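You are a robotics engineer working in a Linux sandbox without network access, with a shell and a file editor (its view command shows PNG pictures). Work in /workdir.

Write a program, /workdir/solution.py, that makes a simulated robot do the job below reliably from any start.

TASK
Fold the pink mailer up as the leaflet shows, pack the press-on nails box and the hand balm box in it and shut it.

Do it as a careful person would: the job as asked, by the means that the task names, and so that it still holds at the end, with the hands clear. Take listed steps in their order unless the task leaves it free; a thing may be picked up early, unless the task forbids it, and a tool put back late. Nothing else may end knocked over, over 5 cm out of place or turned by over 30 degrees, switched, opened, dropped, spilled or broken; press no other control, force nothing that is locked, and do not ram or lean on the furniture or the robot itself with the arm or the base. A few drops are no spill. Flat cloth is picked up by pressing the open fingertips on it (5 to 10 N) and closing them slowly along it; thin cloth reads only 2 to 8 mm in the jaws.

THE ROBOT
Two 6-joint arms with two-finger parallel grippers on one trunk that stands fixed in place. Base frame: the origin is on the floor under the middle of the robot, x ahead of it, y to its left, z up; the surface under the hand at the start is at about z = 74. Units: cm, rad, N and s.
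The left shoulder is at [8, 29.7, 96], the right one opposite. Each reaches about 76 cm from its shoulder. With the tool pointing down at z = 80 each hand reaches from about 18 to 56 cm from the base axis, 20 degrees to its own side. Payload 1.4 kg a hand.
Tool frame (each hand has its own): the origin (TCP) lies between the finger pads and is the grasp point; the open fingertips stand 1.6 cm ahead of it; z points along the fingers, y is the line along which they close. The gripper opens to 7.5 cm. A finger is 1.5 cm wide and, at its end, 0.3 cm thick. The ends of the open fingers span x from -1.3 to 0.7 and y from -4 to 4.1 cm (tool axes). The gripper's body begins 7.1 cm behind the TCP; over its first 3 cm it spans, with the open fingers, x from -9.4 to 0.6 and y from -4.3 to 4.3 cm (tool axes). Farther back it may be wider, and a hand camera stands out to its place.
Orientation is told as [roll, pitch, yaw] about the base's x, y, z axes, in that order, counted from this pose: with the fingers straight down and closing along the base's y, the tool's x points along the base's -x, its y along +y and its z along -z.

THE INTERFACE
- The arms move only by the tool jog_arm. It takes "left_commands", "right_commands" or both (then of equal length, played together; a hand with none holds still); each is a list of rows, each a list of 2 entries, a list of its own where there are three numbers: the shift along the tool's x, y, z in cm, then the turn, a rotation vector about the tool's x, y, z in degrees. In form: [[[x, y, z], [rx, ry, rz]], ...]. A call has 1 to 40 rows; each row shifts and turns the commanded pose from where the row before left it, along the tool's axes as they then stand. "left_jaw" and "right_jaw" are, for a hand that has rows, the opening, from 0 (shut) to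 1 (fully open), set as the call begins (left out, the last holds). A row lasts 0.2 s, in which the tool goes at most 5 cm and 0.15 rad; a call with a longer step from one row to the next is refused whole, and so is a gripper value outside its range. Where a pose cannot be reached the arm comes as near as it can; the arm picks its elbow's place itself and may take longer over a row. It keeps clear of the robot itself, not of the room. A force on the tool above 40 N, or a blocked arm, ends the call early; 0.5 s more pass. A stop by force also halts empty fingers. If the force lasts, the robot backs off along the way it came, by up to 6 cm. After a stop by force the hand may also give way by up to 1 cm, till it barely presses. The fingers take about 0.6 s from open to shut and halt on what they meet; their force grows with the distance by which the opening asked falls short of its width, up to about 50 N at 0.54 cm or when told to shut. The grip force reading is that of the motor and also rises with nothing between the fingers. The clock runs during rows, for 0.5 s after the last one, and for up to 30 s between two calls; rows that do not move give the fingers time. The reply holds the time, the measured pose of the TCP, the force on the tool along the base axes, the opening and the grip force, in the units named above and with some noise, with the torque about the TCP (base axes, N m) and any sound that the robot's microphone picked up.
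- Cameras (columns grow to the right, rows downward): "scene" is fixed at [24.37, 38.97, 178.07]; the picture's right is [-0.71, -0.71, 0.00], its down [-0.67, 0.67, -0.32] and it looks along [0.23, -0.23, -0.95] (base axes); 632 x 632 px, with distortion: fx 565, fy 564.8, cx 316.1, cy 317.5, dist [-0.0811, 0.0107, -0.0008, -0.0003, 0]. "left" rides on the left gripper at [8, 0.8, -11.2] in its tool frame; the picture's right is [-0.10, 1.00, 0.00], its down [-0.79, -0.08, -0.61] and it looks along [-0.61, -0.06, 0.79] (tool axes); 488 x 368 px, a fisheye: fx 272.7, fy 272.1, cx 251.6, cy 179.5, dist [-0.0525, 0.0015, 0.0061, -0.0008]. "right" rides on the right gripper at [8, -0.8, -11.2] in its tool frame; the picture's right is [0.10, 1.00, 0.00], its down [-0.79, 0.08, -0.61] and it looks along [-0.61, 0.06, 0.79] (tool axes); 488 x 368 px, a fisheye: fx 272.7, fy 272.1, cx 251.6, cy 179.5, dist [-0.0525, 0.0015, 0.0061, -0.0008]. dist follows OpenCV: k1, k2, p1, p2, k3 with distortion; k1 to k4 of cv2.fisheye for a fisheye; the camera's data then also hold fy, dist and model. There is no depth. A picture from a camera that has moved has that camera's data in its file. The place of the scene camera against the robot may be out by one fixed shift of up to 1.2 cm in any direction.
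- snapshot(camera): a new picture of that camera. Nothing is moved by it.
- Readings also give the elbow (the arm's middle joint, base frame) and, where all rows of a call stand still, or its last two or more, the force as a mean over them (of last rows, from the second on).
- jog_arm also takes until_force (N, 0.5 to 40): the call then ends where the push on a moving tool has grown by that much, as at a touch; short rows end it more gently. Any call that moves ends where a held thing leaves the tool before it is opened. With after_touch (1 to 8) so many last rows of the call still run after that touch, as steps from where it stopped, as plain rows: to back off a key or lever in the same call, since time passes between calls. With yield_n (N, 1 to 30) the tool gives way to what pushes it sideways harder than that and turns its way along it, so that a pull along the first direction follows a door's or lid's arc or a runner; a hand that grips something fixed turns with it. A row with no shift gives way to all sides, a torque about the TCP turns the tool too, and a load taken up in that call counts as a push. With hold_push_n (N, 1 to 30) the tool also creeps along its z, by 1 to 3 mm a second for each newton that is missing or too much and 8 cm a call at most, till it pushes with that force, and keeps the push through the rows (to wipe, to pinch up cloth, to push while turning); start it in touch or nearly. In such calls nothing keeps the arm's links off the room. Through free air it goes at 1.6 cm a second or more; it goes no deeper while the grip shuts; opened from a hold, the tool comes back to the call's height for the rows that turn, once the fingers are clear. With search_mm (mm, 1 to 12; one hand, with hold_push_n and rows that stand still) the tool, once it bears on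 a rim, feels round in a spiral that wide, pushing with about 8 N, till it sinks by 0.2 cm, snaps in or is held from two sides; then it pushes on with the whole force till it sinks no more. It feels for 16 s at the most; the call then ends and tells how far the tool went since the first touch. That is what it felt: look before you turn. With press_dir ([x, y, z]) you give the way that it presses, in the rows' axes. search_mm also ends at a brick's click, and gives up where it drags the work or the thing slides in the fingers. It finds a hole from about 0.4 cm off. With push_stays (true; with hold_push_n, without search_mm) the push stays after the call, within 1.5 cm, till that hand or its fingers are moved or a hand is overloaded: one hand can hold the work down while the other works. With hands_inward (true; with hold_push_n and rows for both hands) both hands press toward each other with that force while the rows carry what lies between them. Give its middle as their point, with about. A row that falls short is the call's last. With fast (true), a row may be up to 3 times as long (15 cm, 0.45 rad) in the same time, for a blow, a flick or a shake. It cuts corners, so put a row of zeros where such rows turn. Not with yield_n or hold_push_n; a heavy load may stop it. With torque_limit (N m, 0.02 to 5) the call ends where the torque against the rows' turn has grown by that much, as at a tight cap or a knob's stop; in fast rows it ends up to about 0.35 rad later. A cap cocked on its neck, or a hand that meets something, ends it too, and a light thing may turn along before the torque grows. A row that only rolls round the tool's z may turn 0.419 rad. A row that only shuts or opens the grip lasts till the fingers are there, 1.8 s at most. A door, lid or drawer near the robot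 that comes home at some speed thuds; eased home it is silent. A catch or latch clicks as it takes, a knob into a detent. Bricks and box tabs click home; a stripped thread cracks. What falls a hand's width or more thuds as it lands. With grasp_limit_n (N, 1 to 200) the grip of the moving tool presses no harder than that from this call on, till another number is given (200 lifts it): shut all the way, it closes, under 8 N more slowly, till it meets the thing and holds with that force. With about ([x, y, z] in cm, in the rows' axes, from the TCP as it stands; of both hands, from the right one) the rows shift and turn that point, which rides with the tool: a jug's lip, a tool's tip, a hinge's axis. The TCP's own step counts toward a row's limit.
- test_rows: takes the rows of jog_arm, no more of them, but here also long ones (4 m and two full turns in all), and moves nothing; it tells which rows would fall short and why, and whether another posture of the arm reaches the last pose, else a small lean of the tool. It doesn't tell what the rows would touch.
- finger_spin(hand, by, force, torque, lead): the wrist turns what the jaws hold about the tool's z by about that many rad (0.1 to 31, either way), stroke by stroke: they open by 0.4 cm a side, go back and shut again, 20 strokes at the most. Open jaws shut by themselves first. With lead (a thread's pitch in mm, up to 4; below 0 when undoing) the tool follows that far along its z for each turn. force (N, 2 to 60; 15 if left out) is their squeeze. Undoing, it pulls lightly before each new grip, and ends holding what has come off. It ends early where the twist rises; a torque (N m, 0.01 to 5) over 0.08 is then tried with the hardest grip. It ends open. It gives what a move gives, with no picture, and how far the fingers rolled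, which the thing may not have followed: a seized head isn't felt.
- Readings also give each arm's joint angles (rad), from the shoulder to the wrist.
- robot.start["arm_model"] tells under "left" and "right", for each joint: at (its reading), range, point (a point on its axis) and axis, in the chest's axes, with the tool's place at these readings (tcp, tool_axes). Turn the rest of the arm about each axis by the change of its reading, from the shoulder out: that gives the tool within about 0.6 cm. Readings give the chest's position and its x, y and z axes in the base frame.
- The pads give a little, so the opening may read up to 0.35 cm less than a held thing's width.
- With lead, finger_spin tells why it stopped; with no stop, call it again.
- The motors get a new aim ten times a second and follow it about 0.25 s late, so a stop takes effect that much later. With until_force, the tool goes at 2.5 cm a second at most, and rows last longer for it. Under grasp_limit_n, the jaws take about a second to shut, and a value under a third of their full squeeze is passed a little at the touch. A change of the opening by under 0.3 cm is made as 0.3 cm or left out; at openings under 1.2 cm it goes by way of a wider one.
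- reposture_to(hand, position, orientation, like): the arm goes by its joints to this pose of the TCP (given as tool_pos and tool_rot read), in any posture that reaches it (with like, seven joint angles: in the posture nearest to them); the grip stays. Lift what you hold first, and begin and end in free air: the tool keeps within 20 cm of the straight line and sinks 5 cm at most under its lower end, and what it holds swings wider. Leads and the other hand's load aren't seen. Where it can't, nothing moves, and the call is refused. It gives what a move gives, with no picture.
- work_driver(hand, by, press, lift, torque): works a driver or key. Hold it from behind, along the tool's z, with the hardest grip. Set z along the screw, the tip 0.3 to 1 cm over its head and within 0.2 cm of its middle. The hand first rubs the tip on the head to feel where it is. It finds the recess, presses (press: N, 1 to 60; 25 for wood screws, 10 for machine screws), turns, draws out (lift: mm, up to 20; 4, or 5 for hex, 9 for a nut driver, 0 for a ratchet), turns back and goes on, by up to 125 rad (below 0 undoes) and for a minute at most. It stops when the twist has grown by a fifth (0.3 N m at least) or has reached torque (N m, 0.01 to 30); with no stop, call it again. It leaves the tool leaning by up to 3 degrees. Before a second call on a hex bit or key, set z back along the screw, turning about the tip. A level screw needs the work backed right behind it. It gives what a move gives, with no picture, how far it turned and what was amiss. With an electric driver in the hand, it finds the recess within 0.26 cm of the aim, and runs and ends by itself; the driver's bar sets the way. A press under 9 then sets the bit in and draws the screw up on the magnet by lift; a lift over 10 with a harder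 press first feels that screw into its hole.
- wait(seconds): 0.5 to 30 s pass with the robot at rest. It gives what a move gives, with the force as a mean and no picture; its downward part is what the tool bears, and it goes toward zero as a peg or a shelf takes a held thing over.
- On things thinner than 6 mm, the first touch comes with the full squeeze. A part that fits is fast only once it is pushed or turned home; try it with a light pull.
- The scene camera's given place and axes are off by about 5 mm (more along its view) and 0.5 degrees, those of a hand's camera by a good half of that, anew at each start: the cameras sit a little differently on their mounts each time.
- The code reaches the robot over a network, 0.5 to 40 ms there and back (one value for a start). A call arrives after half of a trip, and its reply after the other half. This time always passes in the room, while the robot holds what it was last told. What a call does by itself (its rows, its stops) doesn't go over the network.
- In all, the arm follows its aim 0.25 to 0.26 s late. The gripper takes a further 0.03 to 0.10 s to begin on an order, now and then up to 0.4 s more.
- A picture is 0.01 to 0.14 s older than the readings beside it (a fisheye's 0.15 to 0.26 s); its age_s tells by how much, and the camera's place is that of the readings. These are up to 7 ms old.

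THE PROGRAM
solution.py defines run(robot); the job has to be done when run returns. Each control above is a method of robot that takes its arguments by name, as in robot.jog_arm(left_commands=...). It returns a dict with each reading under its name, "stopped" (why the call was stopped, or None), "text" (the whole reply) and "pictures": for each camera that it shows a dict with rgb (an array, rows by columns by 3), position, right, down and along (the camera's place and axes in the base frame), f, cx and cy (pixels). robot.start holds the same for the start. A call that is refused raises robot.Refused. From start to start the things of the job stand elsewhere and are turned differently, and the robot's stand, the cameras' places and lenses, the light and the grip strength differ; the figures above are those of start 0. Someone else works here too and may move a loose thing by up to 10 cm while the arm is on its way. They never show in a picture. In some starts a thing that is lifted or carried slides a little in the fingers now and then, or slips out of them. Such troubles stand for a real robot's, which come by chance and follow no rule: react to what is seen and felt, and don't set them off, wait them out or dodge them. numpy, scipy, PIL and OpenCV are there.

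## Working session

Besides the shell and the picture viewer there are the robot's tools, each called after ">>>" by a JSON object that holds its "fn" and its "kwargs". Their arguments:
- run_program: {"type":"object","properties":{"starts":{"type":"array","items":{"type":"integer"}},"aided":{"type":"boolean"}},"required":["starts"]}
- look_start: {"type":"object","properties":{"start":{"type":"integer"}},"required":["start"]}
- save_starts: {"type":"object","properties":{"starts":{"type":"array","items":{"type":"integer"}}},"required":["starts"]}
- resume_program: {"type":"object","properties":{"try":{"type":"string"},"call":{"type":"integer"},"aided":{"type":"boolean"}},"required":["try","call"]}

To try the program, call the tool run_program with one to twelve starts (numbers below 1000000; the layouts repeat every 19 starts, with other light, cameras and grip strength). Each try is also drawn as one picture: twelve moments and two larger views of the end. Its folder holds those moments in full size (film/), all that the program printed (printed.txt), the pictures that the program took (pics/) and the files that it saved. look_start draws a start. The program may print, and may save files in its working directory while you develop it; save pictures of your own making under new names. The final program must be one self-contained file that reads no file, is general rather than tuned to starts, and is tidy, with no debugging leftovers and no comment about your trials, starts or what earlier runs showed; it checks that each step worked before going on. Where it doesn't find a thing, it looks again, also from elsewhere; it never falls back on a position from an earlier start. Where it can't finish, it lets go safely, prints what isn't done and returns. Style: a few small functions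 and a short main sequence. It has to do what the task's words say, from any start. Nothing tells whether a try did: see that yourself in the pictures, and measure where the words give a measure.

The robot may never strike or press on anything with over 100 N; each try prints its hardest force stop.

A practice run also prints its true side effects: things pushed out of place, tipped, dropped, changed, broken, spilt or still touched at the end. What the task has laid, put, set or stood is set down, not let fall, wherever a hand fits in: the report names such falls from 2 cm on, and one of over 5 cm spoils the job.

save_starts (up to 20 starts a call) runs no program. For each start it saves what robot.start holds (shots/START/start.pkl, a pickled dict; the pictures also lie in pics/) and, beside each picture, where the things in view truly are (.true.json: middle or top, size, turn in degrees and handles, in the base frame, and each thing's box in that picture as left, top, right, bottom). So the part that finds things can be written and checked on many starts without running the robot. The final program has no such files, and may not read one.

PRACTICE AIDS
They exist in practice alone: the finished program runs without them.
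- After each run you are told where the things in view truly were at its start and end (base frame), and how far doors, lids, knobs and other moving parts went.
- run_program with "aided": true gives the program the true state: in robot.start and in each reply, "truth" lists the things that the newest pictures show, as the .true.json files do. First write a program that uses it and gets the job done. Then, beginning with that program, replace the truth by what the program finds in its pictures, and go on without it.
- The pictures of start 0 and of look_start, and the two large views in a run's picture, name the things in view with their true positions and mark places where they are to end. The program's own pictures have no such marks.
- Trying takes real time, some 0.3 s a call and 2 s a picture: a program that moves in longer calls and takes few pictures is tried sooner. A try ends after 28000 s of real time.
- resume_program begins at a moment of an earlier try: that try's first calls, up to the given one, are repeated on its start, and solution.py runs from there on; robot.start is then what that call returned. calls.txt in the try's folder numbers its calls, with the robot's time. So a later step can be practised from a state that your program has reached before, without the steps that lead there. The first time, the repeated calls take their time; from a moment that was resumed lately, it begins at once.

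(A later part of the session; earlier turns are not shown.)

```bash
cd /workdir && ls dev runs | head -100
```

```text
dev:
L.py
L0.py
S.py
aid.py
aid0.py
chk.py
dry.py
dv.py
e5.py
e6.py
e7.py
e8.py
mk.sh
old
ov.py
p1_geo.py
p2_rig.py
p3_model.py
p4_see.py
p5_eyes.py
p6_job.py
p7_fold.py
robot_dev.py
sheet.py
t.py
t2.py
t3.py
t4.py
t5.py
t6.py

runs:
002_start0
003_start8
004_start8
005_start7
005_start8
006_start8
007_start8
008_start8
009_start8
010_start8
011_start8
012_start8
013_start8
014_start8
015_start8
016_start12
016_start17
016_start7
017_start10
017_start7
017_start8
018_start10
019_start10
020_start10
020_start8
021_start10
021_start8
022_start8
023_start8
024_start8
025_start8
026_start8
```

```bash
cd /workdir/dev && cat p1_geo.py p2_rig.py p3_model.py
```

```text
import cv2
import numpy as np
from numpy.linalg import inv, norm
from scipy.ndimage import map_coordinates
from scipy.optimize import least_squares
from scipy.spatial.transform import Rotation

# ---------------------------------------------------------------- geometry

TABLE = 74.0
X, Y, Z = np.eye(3)
DOWN = np.diag([-1.0, 1.0, -1.0])


def unit(v):
    return np.asarray(v, float) / norm(v)


def cos(degrees):
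    return np.cos(np.radians(degrees))


def sin(degrees):
    return np.sin(np.radians(degrees))


def turn(axis, degrees=1.0):
    return cv2.Rodrigues(np.radians(np.asarray(axis, float) * degrees))[0]


def turn_vector(R):
    return Rotation.from_matrix(R).as_rotvec(degrees=True)


def pose(R=np.eye(3), p=(0, 0, 0)):
    T = np.eye(4)
    T[:3, :3], T[:3, 3] = R, p
    return T


def flat_pose(x, y, yaw, z=TABLE):
    return pose(turn(Z, yaw), (x, y, z))


def apply(T, points):
    return np.asarray(points, float) @ T[:3, :3].T + T[:3, 3]


def between(A, B, t):
    return pose(A[:3, :3] @ turn(turn_vector(A[:3, :3].T @ B[:3, :3]), t), A[:3, 3] * (1 - t) + B[:3, 3] * t)


def aim(fingers, camera_side):
    """Tool axes with the fingers along one direction and the camera toward another."""
    z = unit(fingers)
    y = unit(np.cross(z, camera_side))
    return np.array([np.cross(y, z), y, z]).T


def leaning(lean, bearing):
    """Tool axes that lean from the upright toward a bearing, with the camera on that side."""
    side = turn(Z, bearing) @ X
    return aim(-side * sin(lean) - Z * cos(lean), side * cos(lean) - Z * sin(lean))


# ---------------------------------------------------------------- arms

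HANDS = ("left", "right")
SIDE = {"left": -1, "right": 1}
OTHER = {"left": "right", "right": "left"}
JOINT_LOW = np.degrees([-2.5, -1.536, 0.44, -1.536, 0.035, -2.059])
JOINT_HIGH = np.degrees([1.28, 2.059, 3.054, 1.536, 3.107, 2.059])
JOINT_LAG = np.array([0.25, 0.8, 0.6, 0.3, 0.28, 0.35])
JOINT_SAG = np.array([0, 0, 0.2, 0, 0, 0])
JOINT_STIFFNESS = np.array([80, 80, 80, 10, 10, 10])
UPPER_ARM, FOREARM, FOREARM_BEND = 26.4, np.hypot(24.5, 6.0), np.arctan2(6.0, 24.5)
WRIST_TO_TCP = np.array([4.4, 0, 16.63])
FLANGE = turn(Y, 90)
TIP = np.array([0.4, 0, 1.6])
OPEN = 7.5


def shoulder(hand):
    return np.array([6, -30 * SIDE[hand], 96.0])


def forward(hand, q):
    s = SIDE[hand]
    R1 = turn(Z, s * q[0])
    R3 = R1 @ turn(Y, q[1] + q[2] - 90)
    R4 = R3 @ turn(Y, q[3])
    wrist = R1 @ [2 + UPPER_ARM * sin(q[1]), 0, UPPER_ARM * cos(q[1])] + R3 @ [24.5, 0, 6] + R4 @ [7.4, 0, 0]
    R = R4 @ turn(Z, s * (90 - q[4])) @ turn(X, s * q[5]) @ FLANGE
    return pose(R, shoulder(hand) + wrist + R @ WRIST_TO_TCP)


def inverse(hand, T):
    s = SIDE[hand]
    wrist = apply(T, -WRIST_TO_TCP) - shoulder(hand)
    yaw = np.arctan2(wrist[1], wrist[0])
    R = turn(Z, -np.degrees(yaw)) @ T[:3, :3] @ FLANGE.T
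    pitch = np.arctan2(-R[0, 0], -R[2, 0]) + np.pi / 2
    swing, roll = np.arcsin(R[1, 0]), np.arctan2(-R[1, 2], R[1, 1])
    r, z = np.hypot(wrist[0], wrist[1]) - 2 - 7.4 * np.cos(pitch), wrist[2] + 7.4 * np.sin(pitch)
    elbow = np.arccos(np.clip((r * r + z * z - UPPER_ARM ** 2 - FOREARM ** 2) / (2 * UPPER_ARM * FOREARM), -1, 1))
    lift = np.arctan2(r, z) - np.arctan2(FOREARM * np.sin(elbow), UPPER_ARM + FOREARM * np.cos(elbow))
    elbow += FOREARM_BEND
    return np.degrees([s * yaw, lift, elbow, pitch + np.pi / 2 - lift - elbow, np.pi / 2 - s * swing, s * roll])


def joint_room(hand, T):
    """Degrees left to the nearest joint limit; below zero the pose is out of reach."""
    q = inverse(hand, T)
    return min((q - JOINT_LOW).min(), (JOINT_HIGH - q).min())


def pushing(hand, T, force, tip=TIP):
    """The pose to aim at so that the soft arm, held up at T, pushes there with this force (N)."""
    q = inverse(hand, T)
    levers = [(apply(forward(hand, q + dq), tip) - apply(forward(hand, q - dq), tip)) / np.radians(200) for dq in np.eye(6)]
    return forward(hand, q + np.degrees(np.dot(levers, force) / JOINT_STIFFNESS))


def raised(T, height):
    return pose(p=height * Z) @ T


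def landing(hand, T, force):
    """A path that comes down softly at T and then presses there."""
    return [raised(T, 1), raised(T, 0.45), T] + [pushing(hand, T, -f * Z) for f in np.linspace(0, force, int(force / 4) + 2)[1:]]


def reaching(hand, point, least=0):
    """The pose with the fingertips at a point, leaning toward the shoulder as far as the reach asks for."""
    out = (point - shoulder(hand)) * [1, 1, 0]
    lean = np.clip(2 * (norm(out) - 42), least, 45)
    axes = aim(unit(out) * sin(lean) - Z * cos(lean), -out)
    return pose(axes, point - axes @ TIP)


class Trouble(Exception):
    """A step cannot be finished."""


class Arms:
    """Moves both hands along true poses, making up for joint friction and joint offsets."""

    def __init__(self, robot):
        self.robot, self.reply = robot, robot.start
        self.offset = {h: np.zeros(6) for h in HANDS}
        self.drive = {h: np.zeros(6) for h in HANDS}
        self.sent = {h: self.read_pose(h) for h in HANDS}
        self.goal = dict(self.sent)
        self.heard = ""

    def read_pose(self, hand):
        R = Rotation.from_euler("xyz", self.reply[hand + "_tool_rot"]).as_matrix() @ DOWN
        return pose(R, self.reply[hand + "_tool_pos"])

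    def where(self, hand):
        return forward(hand, inverse(hand, self.read_pose(hand)) + self.offset[hand])

    def opening(self, hand):
        return self.reply[hand + "_gripper_width"]

    def set_offsets(self, offsets):
        for hand, offset in offsets.items():
            self.goal[hand] = forward(hand, inverse(hand, self.goal[hand]) + offset - self.offset[hand])
            self.offset[hand] = offset

    def take(self, reply):
        self.reply = reply
        self.heard += reply["text"]

    def wait(self, seconds):
        self.take(self.robot.wait(seconds=seconds))

    def reposture(self, hand, T):
        rpy = Rotation.from_matrix(T[:3, :3] @ DOWN).as_euler("xyz")
        self.take(self.robot.reposture_to(hand=hand, position=T[:3, 3].tolist(), orientation=rpy.tolist()))
        self.sent[hand] = self.goal[hand] = T

    def command(self, hand, T):
        """The pose to ask for so that the hand, coming from its last goal, stops at T."""
        q = inverse(hand, T)
        self.drive[hand] = np.clip(self.drive[hand] + (q - inverse(hand, self.goal[hand])) / 0.3, -1, 1)
        self.goal[hand] = T
        return forward(hand, q - self.offset[hand] + JOINT_LAG * self.drive[hand] - JOINT_SAG)

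    def row(self, hand, T):
        T = self.command(hand, T)
        step = inv(self.sent[hand]) @ T
        share = min(1, 4.9 / (norm(step[:3, 3]) + 1e-9), 8.5 / (norm(turn_vector(step[:3, :3])) + 1e-9))
        step = between(np.eye(4), step, share)
        self.sent[hand] = self.sent[hand] @ step
        return [step[:3, 3].tolist(), turn_vector(step[:3, :3]).tolist()]

    def move(self, paths, speed=18.0, jaws=None, hold=0, **options):
        """Run each hand through its list of poses (cm/s); jaws gives openings in cm. False if cut short."""
        points = {}
        for hand, path in paths.items():
            points[hand] = []
            for A, B in zip([self.goal[hand]] + path, path or [self.goal[hand]]):
                step = inv(A) @ B
                n = int(max(norm(step[:3, 3]) * 5 / speed, norm(turn_vector(step[:3, :3])) / 7.5)) + 1
                points[hand] += [between(A, B, (k + 1) / n) for k in range(n)]
        count = max(map(len, points.values())) + hold
        options.update({h + "_jaw": width / 7.5 for h, width in (jaws or {}).items()})
        for first in range(0, count, 40):
            rows = {h + "_commands": [self.row(h, p[min(k, len(p) - 1)]) for k in range(first, min(first + 40, count))]
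                    for h, p in points.items()}
            self.take(self.robot.jog_arm(**rows, **options))
            if self.reply["stopped"] or "out of reach" in self.reply["text"]:
                for hand in HANDS if self.reply["stopped"] else paths:
                    self.sent[hand], self.goal[hand] = self.read_pose(hand), self.where(hand)
                return False
        return True


# ---------------------------------------------------------------- the mailer's die cut
# Mailer axes: x to its right, y toward its lid, z up; the origin is under the middle of its floor.

CARD = 0.3
HALF_LENGTH, HALF_DEPTH, HEIGHT = 9.32, 5.65, 5.81
EAR_HINGE, EAR_LENGTH = 8.98, 5.17
RIM, INNER = 0.67, 5.6
WING_HINGE, LID, TUCK = 8.2, 11.0, 5.1
EAR_OUTLINE = [(0.35, 0), (0.35, 4.77), (0.75, EAR_LENGTH), (4.18, EAR_LENGTH), (5.47, 2.62), (5.62, 0)]
WING_OUTLINE = [(0.26, 0), (0.7, 1.3), (1.5, 2.4), (2.55, 3.3), (5, 4.8), (8.65, 4.8), (10.34, 0)]


def die_cut():
    """Each panel's parent, hinge frame in that parent, and outline (along the hinge, away from it)."""
    def mirrored(*half):
        return np.vstack([half, np.array(half)[::-1] * [-1, 1]])

    def strip(half, depth):
        return mirrored((half, 0), (half, depth))

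    def end_flap(parent, end, hinge, outline):
        return parent, flat_pose(end * hinge, 0, -90 * end, 0), np.array(outline) * [-end, 1]

    panels = {"floor": (None, flat_pose(0, 0, 0, CARD / 2), strip(HALF_LENGTH, 2 * HALF_DEPTH) - [0, HALF_DEPTH]),
              "front": ("floor", flat_pose(0, -HALF_DEPTH, 180, 0), strip(EAR_HINGE, 5.75)),
              "back": ("floor", flat_pose(0, HALF_DEPTH, 0, 0), strip(EAR_HINGE, HEIGHT)),
              "lid": ("back", flat_pose(0, HEIGHT, 0, 0), strip(WING_HINGE, LID)),
              "tuck": ("lid", flat_pose(0, LID, 0, 0), mirrored((7.7, 0), (7.7, 3.2), (7.1, 4.5), (5.8, TUCK)))}
    for side, s in SIDE.items():
        panels[side + " outer"] = "floor", flat_pose(s * HALF_LENGTH, 0, -90 * s, 0), strip(5.82, HEIGHT)
        panels[side + " rim"] = side + " outer", flat_pose(0, HEIGHT, 0, 0), strip(5.38, RIM)
        panels[side + " inner"] = side + " rim", flat_pose(0, RIM, 0, 0), mirrored((5.38, 0), (5.15, INNER))
        panels[side + " front ear"] = end_flap("front", -s, EAR_HINGE, EAR_OUTLINE)
        panels[side + " back ear"] = end_flap("back", s, EAR_HINGE, EAR_OUTLINE)
        panels[side + " wing"] = end_flap("lid", s, WING_HINGE, WING_OUTLINE)
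    return panels


PANELS = die_cut()
FLAT = dict.fromkeys(PANELS, 0.0)
PLACE = ("x", "y", "yaw")


def mailer_frame(shape):
    return flat_pose(*(shape[k] for k in PLACE))


def changed(shape, keys, amounts):
    return {**shape, **{k: shape[k] + a for k, a in zip(keys, amounts)}}


def panel_frames(shape):
    """Where each panel is, for a shape: the mailer's x, y and yaw and the angle of each fold."""
    frames = {None: mailer_frame(shape)}
    for name, (parent, hinge, _) in PANELS.items():
        frames[name] = frames[parent] @ hinge @ pose(turn(X, shape[name]))
    return frames


def along_outline(outline):
    corners = np.c_[outline, np.zeros(len(outline))]
    return np.vstack([np.linspace(a, b, int(norm(b - a) / 0.6) + 1, endpoint=False)
                      for a, b in zip(corners, np.roll(corners, -1, 0))])


EDGES = {name: along_outline(panel[2]) for name, panel in PANELS.items()}


def mailer_faces(shape, eye):
    """Points round the face of each panel that is turned toward the eye."""
    frames = panel_frames(shape)
    return [apply(frames[n], e + Z * CARD / 2 * np.sign((eye - frames[n][:3, 3]) @ frames[n][:3, 2])) for n, e in EDGES.items()]
```

```bash
cd /workdir/dev && cat p4_see.py p5_eyes.py
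```

```text
# ---------------------------------------------------------------- pictures

COLOURS = {"grey": (0.03, -0.05), "wood": (0.16, -0.29), "pink": (0.3, -0.01), "red": (0.9, 0.05),
           "purple": (0.25, 0.3), "green": (-0.25, -0.18), "teal": (-0.45, 0.05), "blue": (-0.3, 0.4)}
CELL = 0.4
GRID = np.stack(np.meshgrid(np.arange(-10, 100, CELL), np.arange(-70, 80, CELL), 0), -1)[:, :, 0]


def cells(points):
    return (np.asarray(points)[..., :2] - GRID[0, 0, :2]) / CELL


def best_match(evidence, outlines_at, yaws):
    """Slide and turn a figure over a map of evidence. Returns the share of it that is borne out, its x, y and yaw."""
    found = []
    for yaw in yaws:
        outlines = [outline[:, :2] / CELL for outline in outlines_at(yaw)]
        low, high = np.vstack(outlines).min(0), np.vstack(outlines).max(0)
        figure = np.zeros((high - low + 2).astype(int)[::-1], np.float32)
        for outline in outlines:
            cv2.fillPoly(figure, [np.round(outline - low).astype(np.int32)], 1)
        _, score, _, corner = cv2.minMaxLoc(cv2.matchTemplate(evidence, figure / figure.sum(), cv2.TM_CCORR))
        found.append((score, *((corner - low) * CELL + GRID[0, 0, :2]), yaw))
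    return max(found)


def colour_masks(rgb):
    """Sort the pixels by hue (log red and log blue over green), allowing for the camera's colour cast."""
    level = np.log(cv2.GaussianBlur(rgb.astype(np.float32), (0, 0), 0.7) + 8)
    hue = level[..., [0, 2]] - level[..., [1]]
    lit, known = rgb.max(2) > 45, np.array(list(COLOURS.values()), np.float32)
    for _ in range(2):
        label = np.argmin([((hue - c) ** 2).sum(2) for c in known], 0)
        casts = [np.median(hue[lit & (label == k)] - known[k], 0) for k in range(3) if (lit & (label == k)).sum() > 2000]
        hue = hue - np.sum(casts, 0) / 3
    return {name: np.where(lit, label, 0) == k for k, name in enumerate(COLOURS)}


def opened(mask, size):
    return cv2.morphologyEx(mask.astype(np.uint8), cv2.MORPH_OPEN, np.ones((size, size), np.uint8)) > 0


def distance_to(mask):
    return cv2.distanceTransform((~mask).astype(np.uint8), cv2.DIST_L2, cv2.DIST_MASK_PRECISE)


def sample(image, pixels):
    return map_coordinates(image, [pixels[..., 1], pixels[..., 0]], output=float, order=1, mode="nearest")


def largest(mask):
    _, labels, stats, _ = cv2.connectedComponentsWithStats(mask.astype(np.uint8))
    return labels == 1 + np.argmax(np.r_[stats[1:, cv2.CC_STAT_AREA], 0])


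def camera_frame(picture):
    axes = np.array([picture[k] for k in ("right", "down", "along")]).T
    return pose(Rotation.from_matrix(axes).as_matrix(), picture["position"])


class View:
    """One picture, its colours and its camera."""

    def __init__(self, picture):
        self.picture = picture
        self.frame = camera_frame(picture)
        self.masks = colour_masks(picture["rgb"])

    def pixels(self, points, frame=None):
        p, k = self.picture, self.picture["dist"]
        x, y, z = np.moveaxis(apply(inv(self.frame if frame is None else frame), points), -1, 0)
        r = np.hypot(x, y) + 1e-9
        t = np.arctan2(r, z) if p["model"] == "fisheye" else r / z
        scale = t * np.polyval([*(k if p["model"] == "fisheye" else k[:2])[::-1], 1], np.minimum(t * t, 2.5)) / r
        return np.stack([x * scale * p["f"] + p["cx"], y * scale * p["fy"] + p["cy"]], -1)

    def from_above(self, image, z=TABLE):
        """The image laid out over the cells of GRID, as if all that it shows were at height z."""
        pixels = self.pixels(GRID + z * Z).astype(np.float32)
        return cv2.remap(image.astype(np.float32), pixels, None, cv2.INTER_LINEAR)

    def draw(self, faces, frame=None):
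        image = np.zeros(self.picture["rgb"].shape[:2], np.uint8)
        for face in faces:
            cv2.fillPoly(image, [np.round(self.pixels(face, frame) * 8).astype(np.int32)], 1, shift=3)
        return image > 0


class Outline:
    """The border of one colour in a view, as a signed distance, and where nothing hides that border."""

    def __init__(self, view, inside, outside):
        self.view, self.inside = view, opened(inside, 3)
        hidden = np.pad(opened(~self.inside & ~opened(outside, 3), 5)[1:-1, 1:-1], 1, constant_values=True)
        self.outside = ~self.inside & ~hidden
        self.distance = cv2.GaussianBlur(np.minimum(distance_to(self.inside), 99) - np.minimum(distance_to(self.outside), 99), (0, 0), 1)
        self.clear = distance_to(hidden)

    def visible_border(self, faces, frame):
        pixels = self.view.pixels(np.vstack(faces), frame)
        drawn = ~opened(~self.view.draw(faces, frame), 5)
        return (sample(distance_to(~drawn), pixels) < 2) & (sample(self.clear, pixels) > 3)

    def agreement(self, faces):
        drawn = self.view.draw(faces)
        return int((drawn & self.inside).sum()) - int((drawn & self.outside).sum())


def card_outline(view):
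    return Outline(view, view.masks["pink"], view.masks["wood"])


def fit(outlines, scene_of, spread):
    """Fit numbers (each zero, give or take its spread) so that scene_of(numbers), a list of (faces, camera frame),
    lies on the outlines. Returns the numbers and how far each border point still misses, in pixels."""
    def misses(numbers):
        return np.concatenate([sample(o.distance, o.view.pixels(np.vstack(faces)[pick], frame))
                               for o, pick, (faces, frame) in zip(outlines, picks, scene_of(numbers))])

    spread, z = np.asarray(spread, float), np.zeros(len(spread))
    for tolerance in (12, 6, 3, 1.5, 1.5):
        picks = [o.visible_border(*seen) for o, seen in zip(outlines, scene_of(z * spread))]
        z = least_squares(lambda z: np.r_[soften(misses(z * spread), tolerance), 3 * z], z, max_nfev=8).x
    return z * spread, np.abs(misses(z * spread))


def soften(misses, tolerance):
    return np.sign(misses) * tolerance * np.sqrt(np.log1p((misses / tolerance) ** 2))


def nudged(T, numbers):
    """T turned about its own origin by three numbers and shifted by three more."""
    return pose(turn(numbers[:3]) @ T[:3, :3], T[:3, 3] + numbers[3:6])


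def fingertip_shift(view, tool):
    """How far a hand's camera sits from its given place (tool axes), judged by the open fingertips."""
    tips, seen = np.array([[0.6, -3.98, 1.6], [0.6, 3.98, 1.6]]), []
    for x, y in view.pixels(apply(tool, tips)).astype(int):
        patch = cv2.GaussianBlur(view.picture["rgb"][y - 25:y + 35, x - 35:x + 35, 0], (0, 0), 0.8)
        patch = cv2.resize(patch, None, fx=4, fy=4, interpolation=cv2.INTER_CUBIC)
        rows, columns = np.nonzero(largest(opened(patch <= np.percentile(patch, [5, 60]) @ [0.6, 0.4], 9)))
        seen.append([x - 35 + (columns[rows < rows.min() + 8].mean() - 1.5) / 4, y - 25 + (rows.min() - 1.5) / 4])
    return least_squares(lambda shift: (view.pixels(apply(tool, tips - shift)) - seen).ravel(), np.zeros(3)).x


class Eyes:
    """The three cameras, with what has been learnt about their true places."""

    def __init__(self, robot, arms):
        self.robot, self.arms = robot, arms
        self.mount = {h: inv(arms.read_pose(h)) @ camera_frame(robot.start["pictures"][h]) for h in HANDS}
        self.shift = {h: np.zeros(3) for h in HANDS}
        self.scene_error = np.zeros(6)

    def raw(self, camera):
        return View(self.robot.snapshot(camera=camera)["pictures"][camera])

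    def look(self, camera):
        view = self.raw(camera)
        if camera == "scene":
            view.frame = nudged(view.frame, self.scene_error)
        else:
            q = inverse(camera, view.frame @ inv(self.mount[camera])) + self.arms.offset[camera]
            view.frame = forward(camera, q) @ pose(p=self.shift[camera]) @ self.mount[camera]
        return view

    def sightings(self, hand, views, shape):
        """For each usable view of the flat blank: the joint readings and the hand's true pose."""
        tools = [view.frame @ inv(self.mount[hand]) for view in views]
        self.shift[hand] = np.clip(np.median(list(map(fingertip_shift, views, tools)), 0), -0.7, 0.7)
        mount, found = pose(p=self.shift[hand]) @ self.mount[hand], []
        for view, tool in zip(views, tools):
            faces = mailer_faces(shape, view.frame[:3, 3])
            error, misses = fit([card_outline(view)], lambda e: [(faces, nudged(tool, e) @ mount)], [4, 4, 4, 1.5, 1.5, 1])
            if (misses < 1.5).sum() > max(80, 0.7 * len(misses)):
                found.append((inverse(hand, tool), nudged(tool, error)))
        return found

    def calibrate(self, views, shape):
        """Learn the joint offsets and the scene camera's error from the flat blank. False if it was not seen well."""
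        seen = {hand: self.sightings(hand, views[hand], shape) for hand in views}
        if any(len(seen[hand]) < len(views[hand]) for hand in views):
            return False

        def errors(numbers):
            moved = mailer_frame(changed(shape, PLACE, numbers[:3])) @ inv(mailer_frame(shape))
            parts = [numbers[:3]]
            for hand, offset in zip(seen, numbers[3:].reshape(-1, 6)):
                parts.append(offset / [0.7, 1.2, 1.5, 3, 1.5, 4])
                for q, tool in seen[hand]:
                    miss = inv(forward(hand, q + offset)) @ moved @ tool
                    parts += [turn_vector(miss[:3, :3]) / 0.3, miss[:3, 3] / 0.1]
            return np.concatenate(parts)

        numbers = least_squares(errors, np.zeros(3 + 6 * len(seen))).x
        self.arms.set_offsets(dict(zip(seen, numbers[3:].reshape(-1, 6))))
        shape.update(changed(shape, PLACE, numbers[:3]))
        view = self.raw("scene")
        faces = mailer_faces(shape, view.frame[:3, 3])
        self.scene_error = fit([card_outline(view)], lambda e: [(faces, nudged(view.frame, e))], [0.5] * 3 + [0.8] * 3)[0]
        return True
```

```bash
cd /workdir/dev && cat p6_job.py p7_fold.py aid.py e8.py mk.sh
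```

```text
# ---------------------------------------------------------------- the job

class Job:
    """The arms, the cameras and what is known about the mailer."""

    def __init__(self, robot):
        self.arms = Arms(robot)
        self.eyes = Eyes(robot, self.arms)
        self.shape = dict(FLAT)

    def tip(self, axes, point, side=0.0):
        """The hand's pose with a fingertip (side: its place along the tool's y) at a point, all in the mailer's axes."""
        return mailer_frame(self.shape) @ pose(axes, point - axes @ (TIP + side * Y))

    def push(self, hand, T, force):
        return pushing(hand, T, turn(Z, self.shape["yaw"]) @ force)

    def go(self, hand, path, jaw=None, **options):
        return self.arms.move({hand: path}, jaws={} if jaw is None else {hand: jaw}, **options)

    def travel(self, goals, jaws=None):
        """Bring hands to new poses by way of a height that clears the walls."""
        def high(T):
            return raised(T, max(0, TABLE + 10 - T[2, 3]))

        return self.arms.move({h: [high(self.arms.goal[h]), high(T), T] for h, T in goals.items()}, 22, jaws)

    def lookout(self, hand, farther=0):
        s = SIDE[hand]
        return self.tip(leaning(32, 90 - 125 * s), ((17 + farther) * s, -3, 11))

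    def track(self, cameras, folds=()):
        """Fit the mailer's place and some folds to new pictures. Returns the share of its border that fits."""
        outlines, keys = [card_outline(self.eyes.look(c)) for c in cameras], PLACE + tuple(folds)

        def scene_of(numbers):
            shape = changed(self.shape, keys, numbers)
            return [(mailer_faces(shape, o.view.frame[:3, 3]), o.view.frame) for o in outlines]

        def agreement(shape):
            return sum(o.agreement(mailer_faces(shape, o.view.frame[:3, 3])) for o in outlines)

        for fold in folds:
            self.shape = max(({**self.shape, fold: a} for a in sorted(range(0, 121, 10), key=lambda a: abs(a - self.shape[fold]))), key=agreement)
        numbers, misses = fit(outlines, scene_of, [1, 1, 4] + [20] * len(folds))
        self.shape = changed(self.shape, keys, numbers)
        return (misses < 3).sum() / max(len(misses), 60)


def clear_view(job):
    for hand, s in SIDE.items():
        job.arms.reposture(hand, pose(turn(Z, -45 * s) @ DOWN, (22, -50 * s, 100)))


def find_blank(job, view):
    def outlines_at(yaw):
        return mailer_faces(dict(FLAT, x=0, y=0, yaw=yaw), 200 * Z)

    evidence = view.from_above(view.masks["pink"] * 1.0 - view.masks["wood"])
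    score, *place = best_match(evidence, outlines_at, range(-270, 90, 4))
    shape = dict(FLAT, **dict(zip(PLACE, place)))
    numbers, _ = fit([card_outline(view)], lambda n: [(mailer_faces(changed(shape, PLACE, n), 200 * Z), view.frame)], [1, 1, 4])
    job.shape = changed(shape, PLACE, numbers)
    return score > 0.45


def work_spot(job, view):
    """The place for the blank that suits the arms best and leaves room round it."""
    def footprint(x, y, yaw):
        return cells(apply(flat_pose(x, y, yaw), points))

    blank = distance_to(view.draw(mailer_faces(job.shape, 200 * Z))) < 6
    taken = opened(view.from_above(~view.masks["wood"] & ~blank) > 0.5, 4) & (GRID[..., 0] > 25)
    room = distance_to(taken) * CELL
    points = np.vstack(mailer_faces(dict(FLAT, x=0, y=0, yaw=0), 200 * Z) + [[(-31, 0, 0), (-31, 8, 0), (25, -2, 0), (25, 2, 0), (19, 9, 0), (19, 13, 0)]])
    spots = [(x, y, yaw) for x in range(32, 37) for y in range(4, 30) for yaw in range(-94, -73, 4)]
    return min(spots, key=lambda s: norm((np.array(s) - (35, 10, -86)) * (3, 1, 0.5)) + 30 * max(0, 2.2 - sample(room, footprint(*s)).min()))


def calibrate(job, hands):
    """Look at the flat blank from the kinds of pose in which the hands will work."""
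    middle = flat_pose(np.clip(job.shape["x"], 32, 38), job.shape["y"], -90)
    views = {hand: [] for hand in hands}
    for lean, camera, point in (((-0.5, 0.1), (1, -0.4), (9, -3, 10)), ((-0.6, 0.1), (0, -1), (12, 5, 9)), ((-0.1, 0.35), (0, -1), (11, 1, 10))):
        flips = {hand: np.array([SIDE[hand], 1, 1]) for hand in hands}
        paths = {hand: [middle @ pose(aim(f * (*lean, -1), f * (*camera, 0)), f * point)] for hand, f in flips.items()}
        job.arms.move(paths, speed=24, jaws=dict.fromkeys(hands, OPEN), hold=1)
        for hand in hands:
            views[hand].append(job.eyes.raw(hand))
    return job.eyes.calibrate(views, job.shape)


def drag_blank(job, spot):
    """Slide the blank toward a spot under a pressed fingertip of each hand."""
    paths = {}
    for hand, point in (("left", (-6, 9, CARD)), ("right", (16, 1, CARD))):
        way = [reaching(hand, apply(between(mailer_frame(job.shape), flat_pose(*spot), t), point)) for t in np.linspace(0, 1, 12)]
        pull = (way[-1] - way[0])[:3, 3]
        pressed = [pushing(hand, T, pull * min(4, k + 1) / max(norm(pull), 1) - 7 * Z) for k, T in enumerate(way)]
        paths[hand] = [raised(way[0], 4)] + landing(hand, way[0], 7) + pressed + [pressed[-1], way[-1], raised(way[-1], 7)]
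    job.arms.move({hand: path[:1] for hand, path in paths.items()}, jaws=dict.fromkeys(HANDS, 0))
    job.arms.move(paths)


def set_out_blank(job):
    clear_view(job)
    view = job.eyes.look("scene")
    find_blank(job, view)
    spot = work_spot(job, view)
    for _ in range(4):
        if norm((np.array([job.shape[k] for k in PLACE]) - spot) * (1, 0.7, 0.3)) < 1.2:
            break
        drag_blank(job, spot)
        print(spot, find_blank(job, job.eyes.look("scene"))); mark(job, "drag")
    print(calibrate(job, HANDS)); mark(job, "cal")


# ---------------------------------------------------------------- folding

CAMERAS = ("scene", "left", "right")


class Crease:
    """Poses of an open hand that straddles a crease, given by where its outer fingertip is."""

    def __init__(self, job, panel, point, camera, lean, back, opening):
        self.frame = panel_frames({**job.shape, panel: 0})[panel]
        inward = inv(self.frame) @ mailer_frame(job.shape)
        camera = X * np.sign(inward[0, :3] @ camera)
        self.along, self.length, _ = apply(inward, (*point, 0))
        self.axes = turn(X, -back) @ aim(-Z * cos(lean) - camera * sin(lean), camera)
        self.finger = TIP + np.sign(self.axes[1, 1]) * opening / 2 * Y

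    def at(self, angle, radius):
        return self.frame @ pose(self.axes, turn(X, angle) @ [self.along, radius, -CARD / 2] - self.axes @ self.finger)

    def swung(self, T, angle):
        return self.frame @ pose(turn(X, angle)) @ inv(self.frame) @ T


def lift_edge(job, panel, point, camera):
    """Pinch a flat panel between its edge and its crease and tip it up, so that a gap stays under its edge."""
    def room(choice):
        hand, crease = choice
        return min(joint_room(hand, crease.swung(crease.at(0, crease.length), a)) for a in (0, 42))

    choices = [(h, Crease(job, panel, point, camera, lean, 3.5, OPEN)) for h in HANDS[::-1 if point[0] > 0 else 1] for lean in (10, 18, 26)]
    hand, crease = max(choices, key=lambda choice: min(room(choice), 8))
    start = crease.at(0, crease.length + 0.6)
    job.travel({hand: raised(start, 2), OTHER[hand]: job.lookout(OTHER[hand], 0 if SIDE[hand] * point[0] > -5 else 16)}, {hand: OPEN})
    job.go(hand, landing(hand, start, 14))
    job.go(hand, [], 0, hold=2, grasp_limit_n=6.5)
    w = job.arms.opening(hand)
    job.go(hand, [pushing(hand, crease.swung(start, a), -13 * Z, crease.finger * [1, -0.75, 1]) for a in (4, 9, 15, 22, 29, 35, 40)])
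    print("   lift", panel, hand, w, job.arms.opening(hand)); state(job.arms, "up", (hand,))
    job.shape[panel] = 12
    job.go(hand, [crease.swung(start, 38)] * 2 + [raised(crease.swung(start, 25), 4)], OPEN, grasp_limit_n=200)


def fold_over(job, hand, panel, point, camera, lean, back, pinned):
    """Slip a finger under a lifted panel and press the panel right over, so that it springs back to upright."""
    crease, other = Crease(job, panel, point, camera, lean, back, 4), OTHER[hand]
    length = crease.length
    job.travel({hand: crease.at(15, length + 1.4), other: raised(pinned, 2)}, {hand: 4, other: OPEN})
    job.go(other, landing(other, pinned, 9))
    arc = [(6, 1), (2, 0.8), (2, 0.2), (3, -0.5), (5, -1.2), (15, -1.6), (30, -1.9), (60, -2), (90, -2), (120, -2), (145, -2), (160, -2), (172, -2)]
    job.go(hand, [crease.at(angle, length + beyond) for angle, beyond in arc], hold=2)
    show(job.arms, hand); state(job.arms, "down", (hand,))
    job.arms.wait(3.5)
    job.go(hand, [crease.at(angle, length - 1.5) for angle in (140, 110, 85, 60)] + [raised(crease.at(60, length + 1), 2.5)])
    job.shape[panel] = 95
    job.go(other, [pinned, raised(pinned, 3)])


def swing_ear(job, hand):
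    """Turn a front ear right round to the standing front wall, which the other hand holds."""
    s, other = SIDE[hand], OTHER[hand]
    axes = leaning(32, 90 + 90 * s)
    grip = job.tip(axes, apply(inv(mailer_frame(job.shape)) @ panel_frames(job.shape)["front"], (6 * s, 3.8, 0)))
    arc = [job.tip(leaning(30, 90 - s * (120 + a / 6)), (s * (EAR_HINGE + 3.9 * cos(a)), 3.9 * sin(a) - HALF_DEPTH, 3.2)) for a in (-35, -10, 15, 40, 65, 90, 115, 135)]
    job.travel({other: grip, hand: arc[0]}, {other: 3.5, hand: 0})
    job.go(other, [job.tip(axes, (-6 * s, -HALF_DEPTH - 0.2, 3.9))], 0, hold=2)
    job.go(hand, arc, hold=2)
    show(job.arms, hand); state(job.arms, "in", HANDS)
    job.arms.wait(3.5)
    job.go(hand, arc[:1:-1])
    job.shape[hand + " front ear"] = 85
    job.go(other, [], 3, hold=1)


def crease_front(job):
    lift_edge(job, "front", (-3, -11.4), -X)
    fold_over(job, "left", "front", (-4, -11.4), -X, 22, 16, job.tip(leaning(30, -60), (9.5, 3, CARD)))
    job.travel({h: job.lookout(h) for h in HANDS})
    print(job.track(CAMERAS, ["front"])); mark(job, "front")
    for hand in HANDS:
        swing_ear(job, hand)
        job.travel({h: job.lookout(h) for h in HANDS})
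        print(job.track(CAMERAS, ["front", hand + " front ear"])); mark(job, "ear")


def crease_back_ear(job, hand):
    s, panel = SIDE[hand], hand + " back ear"
    lift_edge(job, panel, (14.15 * s, 8), -Y)
    fold_over(job, hand, panel, (14.15 * s, 8), -Y, 25, 35, reaching(OTHER[hand], apply(mailer_frame(job.shape), (-5 * s, 1, CARD)), 22))
    job.travel({h: job.lookout(h) for h in HANDS})
    print(job.track(CAMERAS, [panel])); mark(job, panel)

import builtins, pickle, copy, sys, traceback
OUT = open("out.txt", "w") if "robot_dev" not in sys.modules else sys.stdout
def print(*a, **k):
    builtins.print(*a, file=OUT, flush=True, **k)
np.set_printoptions(precision=2, suppress=True, linewidth=200)
SHORT = {"front wall": "F", "back wall": "B", "right outer wall": "Ro", "left outer wall": "Lo", "right wall top": "Rt", "left wall top": "Lt",
         "right inner wall": "Ri", "left inner wall": "Li", "right front ear": "RF", "left front ear": "LF", "right back ear": "RB", "left back ear": "LB",
         "lid": "lid", "left lid wing": "Lw", "right lid wing": "Rw", "tuck flap": "T"}
def truth(r):
    ang, M, info = {}, None, None
    for t in r.get("truth") or []:
        if t["name"] == "pink mailer":
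            M = flat_pose(*t["centre"][:2], t["yaw"]); info = (t["centre"], t["yaw"], t["tilt"])
        elif "now" in t:
            ang[SHORT[t["name"][12:]]] = t["now"]
    return M, ang, info
class Spy:
    """Logs every call with its reply."""
    def __init__(self, robot):
        self._robot, self.log, self.start, self.Refused, self.arms, self.tag, self.extra = robot, [], robot.start, robot.Refused, None, "", None
    def __getattr__(self, name):
        def call(**kw):
            f = sys._getframe(1); names = []
            while f and f.f_code.co_name != "run":
                names.append(f.f_code.co_name); f = f.f_back
            r = getattr(self._robot, name)(**kw)
            a = self.arms
            st = copy.deepcopy({k: v for k, v in vars(a).items() if k not in ("robot", "reply", "heard")}) if a else None
            self.log.append(dict(tag=self.tag or ">".join([n for n in names[::-1] if n[0] != "<"][:3]), name=name, r=r, arms=st, extra=copy.deepcopy(self.extra()) if self.extra else None))
            if r.get("stopped") or "out of reach" in r.get("text", ""):
                print("!! call", len(self.log), r.get("stopped"), [(k, r[k]) for k in r if "reach" in k])
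            for k in r:
                if "sound" in k or "hear" in k: print("   sound at call", len(self.log), r[k])
            return r
        return call
    def save(self):
        pickle.dump(self.log, open("log.pkl", "wb"))
def begin(robot, run=None, n=0):
    spy = Spy(robot)
    if run:
        old = pickle.load(open(f"/workdir/runs/{run}/log.pkl", "rb"))[:n]
        spy.start = [e["r"] for e in old if "left_tool_pos" in e["r"]][-1]
        spy.log = [dict(e, r={k: v for k, v in e["r"].items() if k != "pictures"}) for e in old]
    spy.arms = g = Arms(spy)
    if run: vars(g).update(copy.deepcopy(old[-1]["arms"]))
    return g
def state(g, tag, cams=("scene",)):
    A = {}; M = I = None
    g.robot.tag = tag
    for c in cams:
        m, ang, info = truth(g.robot.snapshot(camera=c)); A.update(ang)
        if m is not None: M, I = m, info
    g.robot.tag = ""
    print("##", len(g.robot.log), f"t={g.reply['time_s']}", tag, I, " ".join(f"{k}={A[k]:.0f}" for k in SHORT.values() if k in A and abs(A[k]) > 0.6), "| -", ",".join(k for k in SHORT.values() if k not in A))
    return M, A
def show(g, s, tag=""):
    M, C = g.where(s), g.goal[s]
    print("  ", len(g.robot.log), tag, s[0], "goal", C[:3, 3].round(1), "err", (M[:3, 3] - C[:3, 3]).round(2), "dq", (inverse(s, M) - inverse(s, C)).round(1), "F", g.reply[s + "_ft_force"], "w", g.opening(s))
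def begin(robot, run=None, n=0):
    spy = Spy(robot)
    if run:
        old = pickle.load(open(f"/workdir/runs/{run}/log.pkl", "rb"))
        spy.start = pickle.load(open(f"/workdir/runs/{run}/start.pkl", "rb"))
    pickle.dump(spy.start, open("start.pkl", "wb"))
    job = Job(spy); spy.arms = job.arms
    spy.extra = lambda: ({k: v for k, v in vars(job).items() if k not in ("arms", "eyes")}, {k: v for k, v in vars(job.eyes).items() if k not in ("arms", "robot")})
    if run:
        spy.log = [dict(e, r={k: v for k, v in e["r"].items() if k != "pictures"}) for e in old[:n]]
        job.arms.reply = [e["r"] for e in old[:n] if "left_tool_pos" in e["r"]][-1]
        vars(job.arms).update(copy.deepcopy(old[n - 1]["arms"]))
        vars(job).update(old[n - 1]["extra"][0]); vars(job.eyes).update(old[n - 1]["extra"][1])
    return job
def mark(job, tag):
    """A point to resume from."""
    spy = job.arms.robot
    spy.log[-1]["extra"] = copy.deepcopy(spy.extra()); spy.log[-1]["arms"] = copy.deepcopy({k: v for k, v in vars(job.arms).items() if k not in ("robot", "reply", "heard")})
    A = {}; I = None
    for e in spy.log[::-1]:
        if e["name"] != "snapshot":
            if A: break
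            continue
        _, ang, info = truth(e["r"]); A = {**ang, **A}; I = I or info
    print("@@", len(spy.log), f"t={job.arms.reply['time_s']}", tag, "| est", " ".join(f"{k}={v:.1f}" for k, v in job.shape.items() if abs(v) > 0.01), "| true", I, " ".join(f"{k}={A[k]:.0f}" for k in SHORT.values() if k in A and abs(A[k]) > 0.6))
def probe(c, key, tag=""):
    g = c.job.arms; h = c.hand; W = g.where(h); q = inverse(h, W)
    tau = np.radians(inverse(h, g.sent[h]) - inverse(h, g.read_pose(h))) * JOINT_STIFFNESS
    J = np.array([(apply(forward(h, q + dq), c.finger) - apply(forward(h, q - dq), c.finger)) / np.radians(200) for dq in np.eye(6)])
    wgt = 1 / (JOINT_LAG * JOINT_STIFFNESS); F = np.linalg.lstsq(J * wgt[:, None], tau * wgt, rcond=None)[0]
    A = truth(g.robot.snapshot(camera=h))[1]
    print("  ", len(g.robot.log), tag, "tip", apply(inv(c.frame) @ W, c.finger) + Z * CARD / 2, "F", (c.frame[:3, :3].T @ F).round(1), [A.get(k) for k in key.split()])
    return A.get(key.split()[0], 0)

def steps(job):
    for hand in HANDS[::-1]:
        crease_back_ear(job, hand)
    for hand, s in SIDE.items():
        lift_edge(job, hand + " inner", (21.4 * s, 0), -Y)
    mark(job, "flaps")
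    crease_front(job)


def run(robot):
    job = begin(robot)
    try:
        set_out_blank(job)
        steps(job)
    finally:
        job.arms.robot.save()
#!/bin/bash
# usage: mk.sh eN.py  -> solution.py = parts + aid + experiment ; L.py = parts + aid
cd /workdir/dev; cat p[0-9]*.py aid.py > L.py; cat L.py $@ > ../solution.py; cp ../solution.py S.py
```

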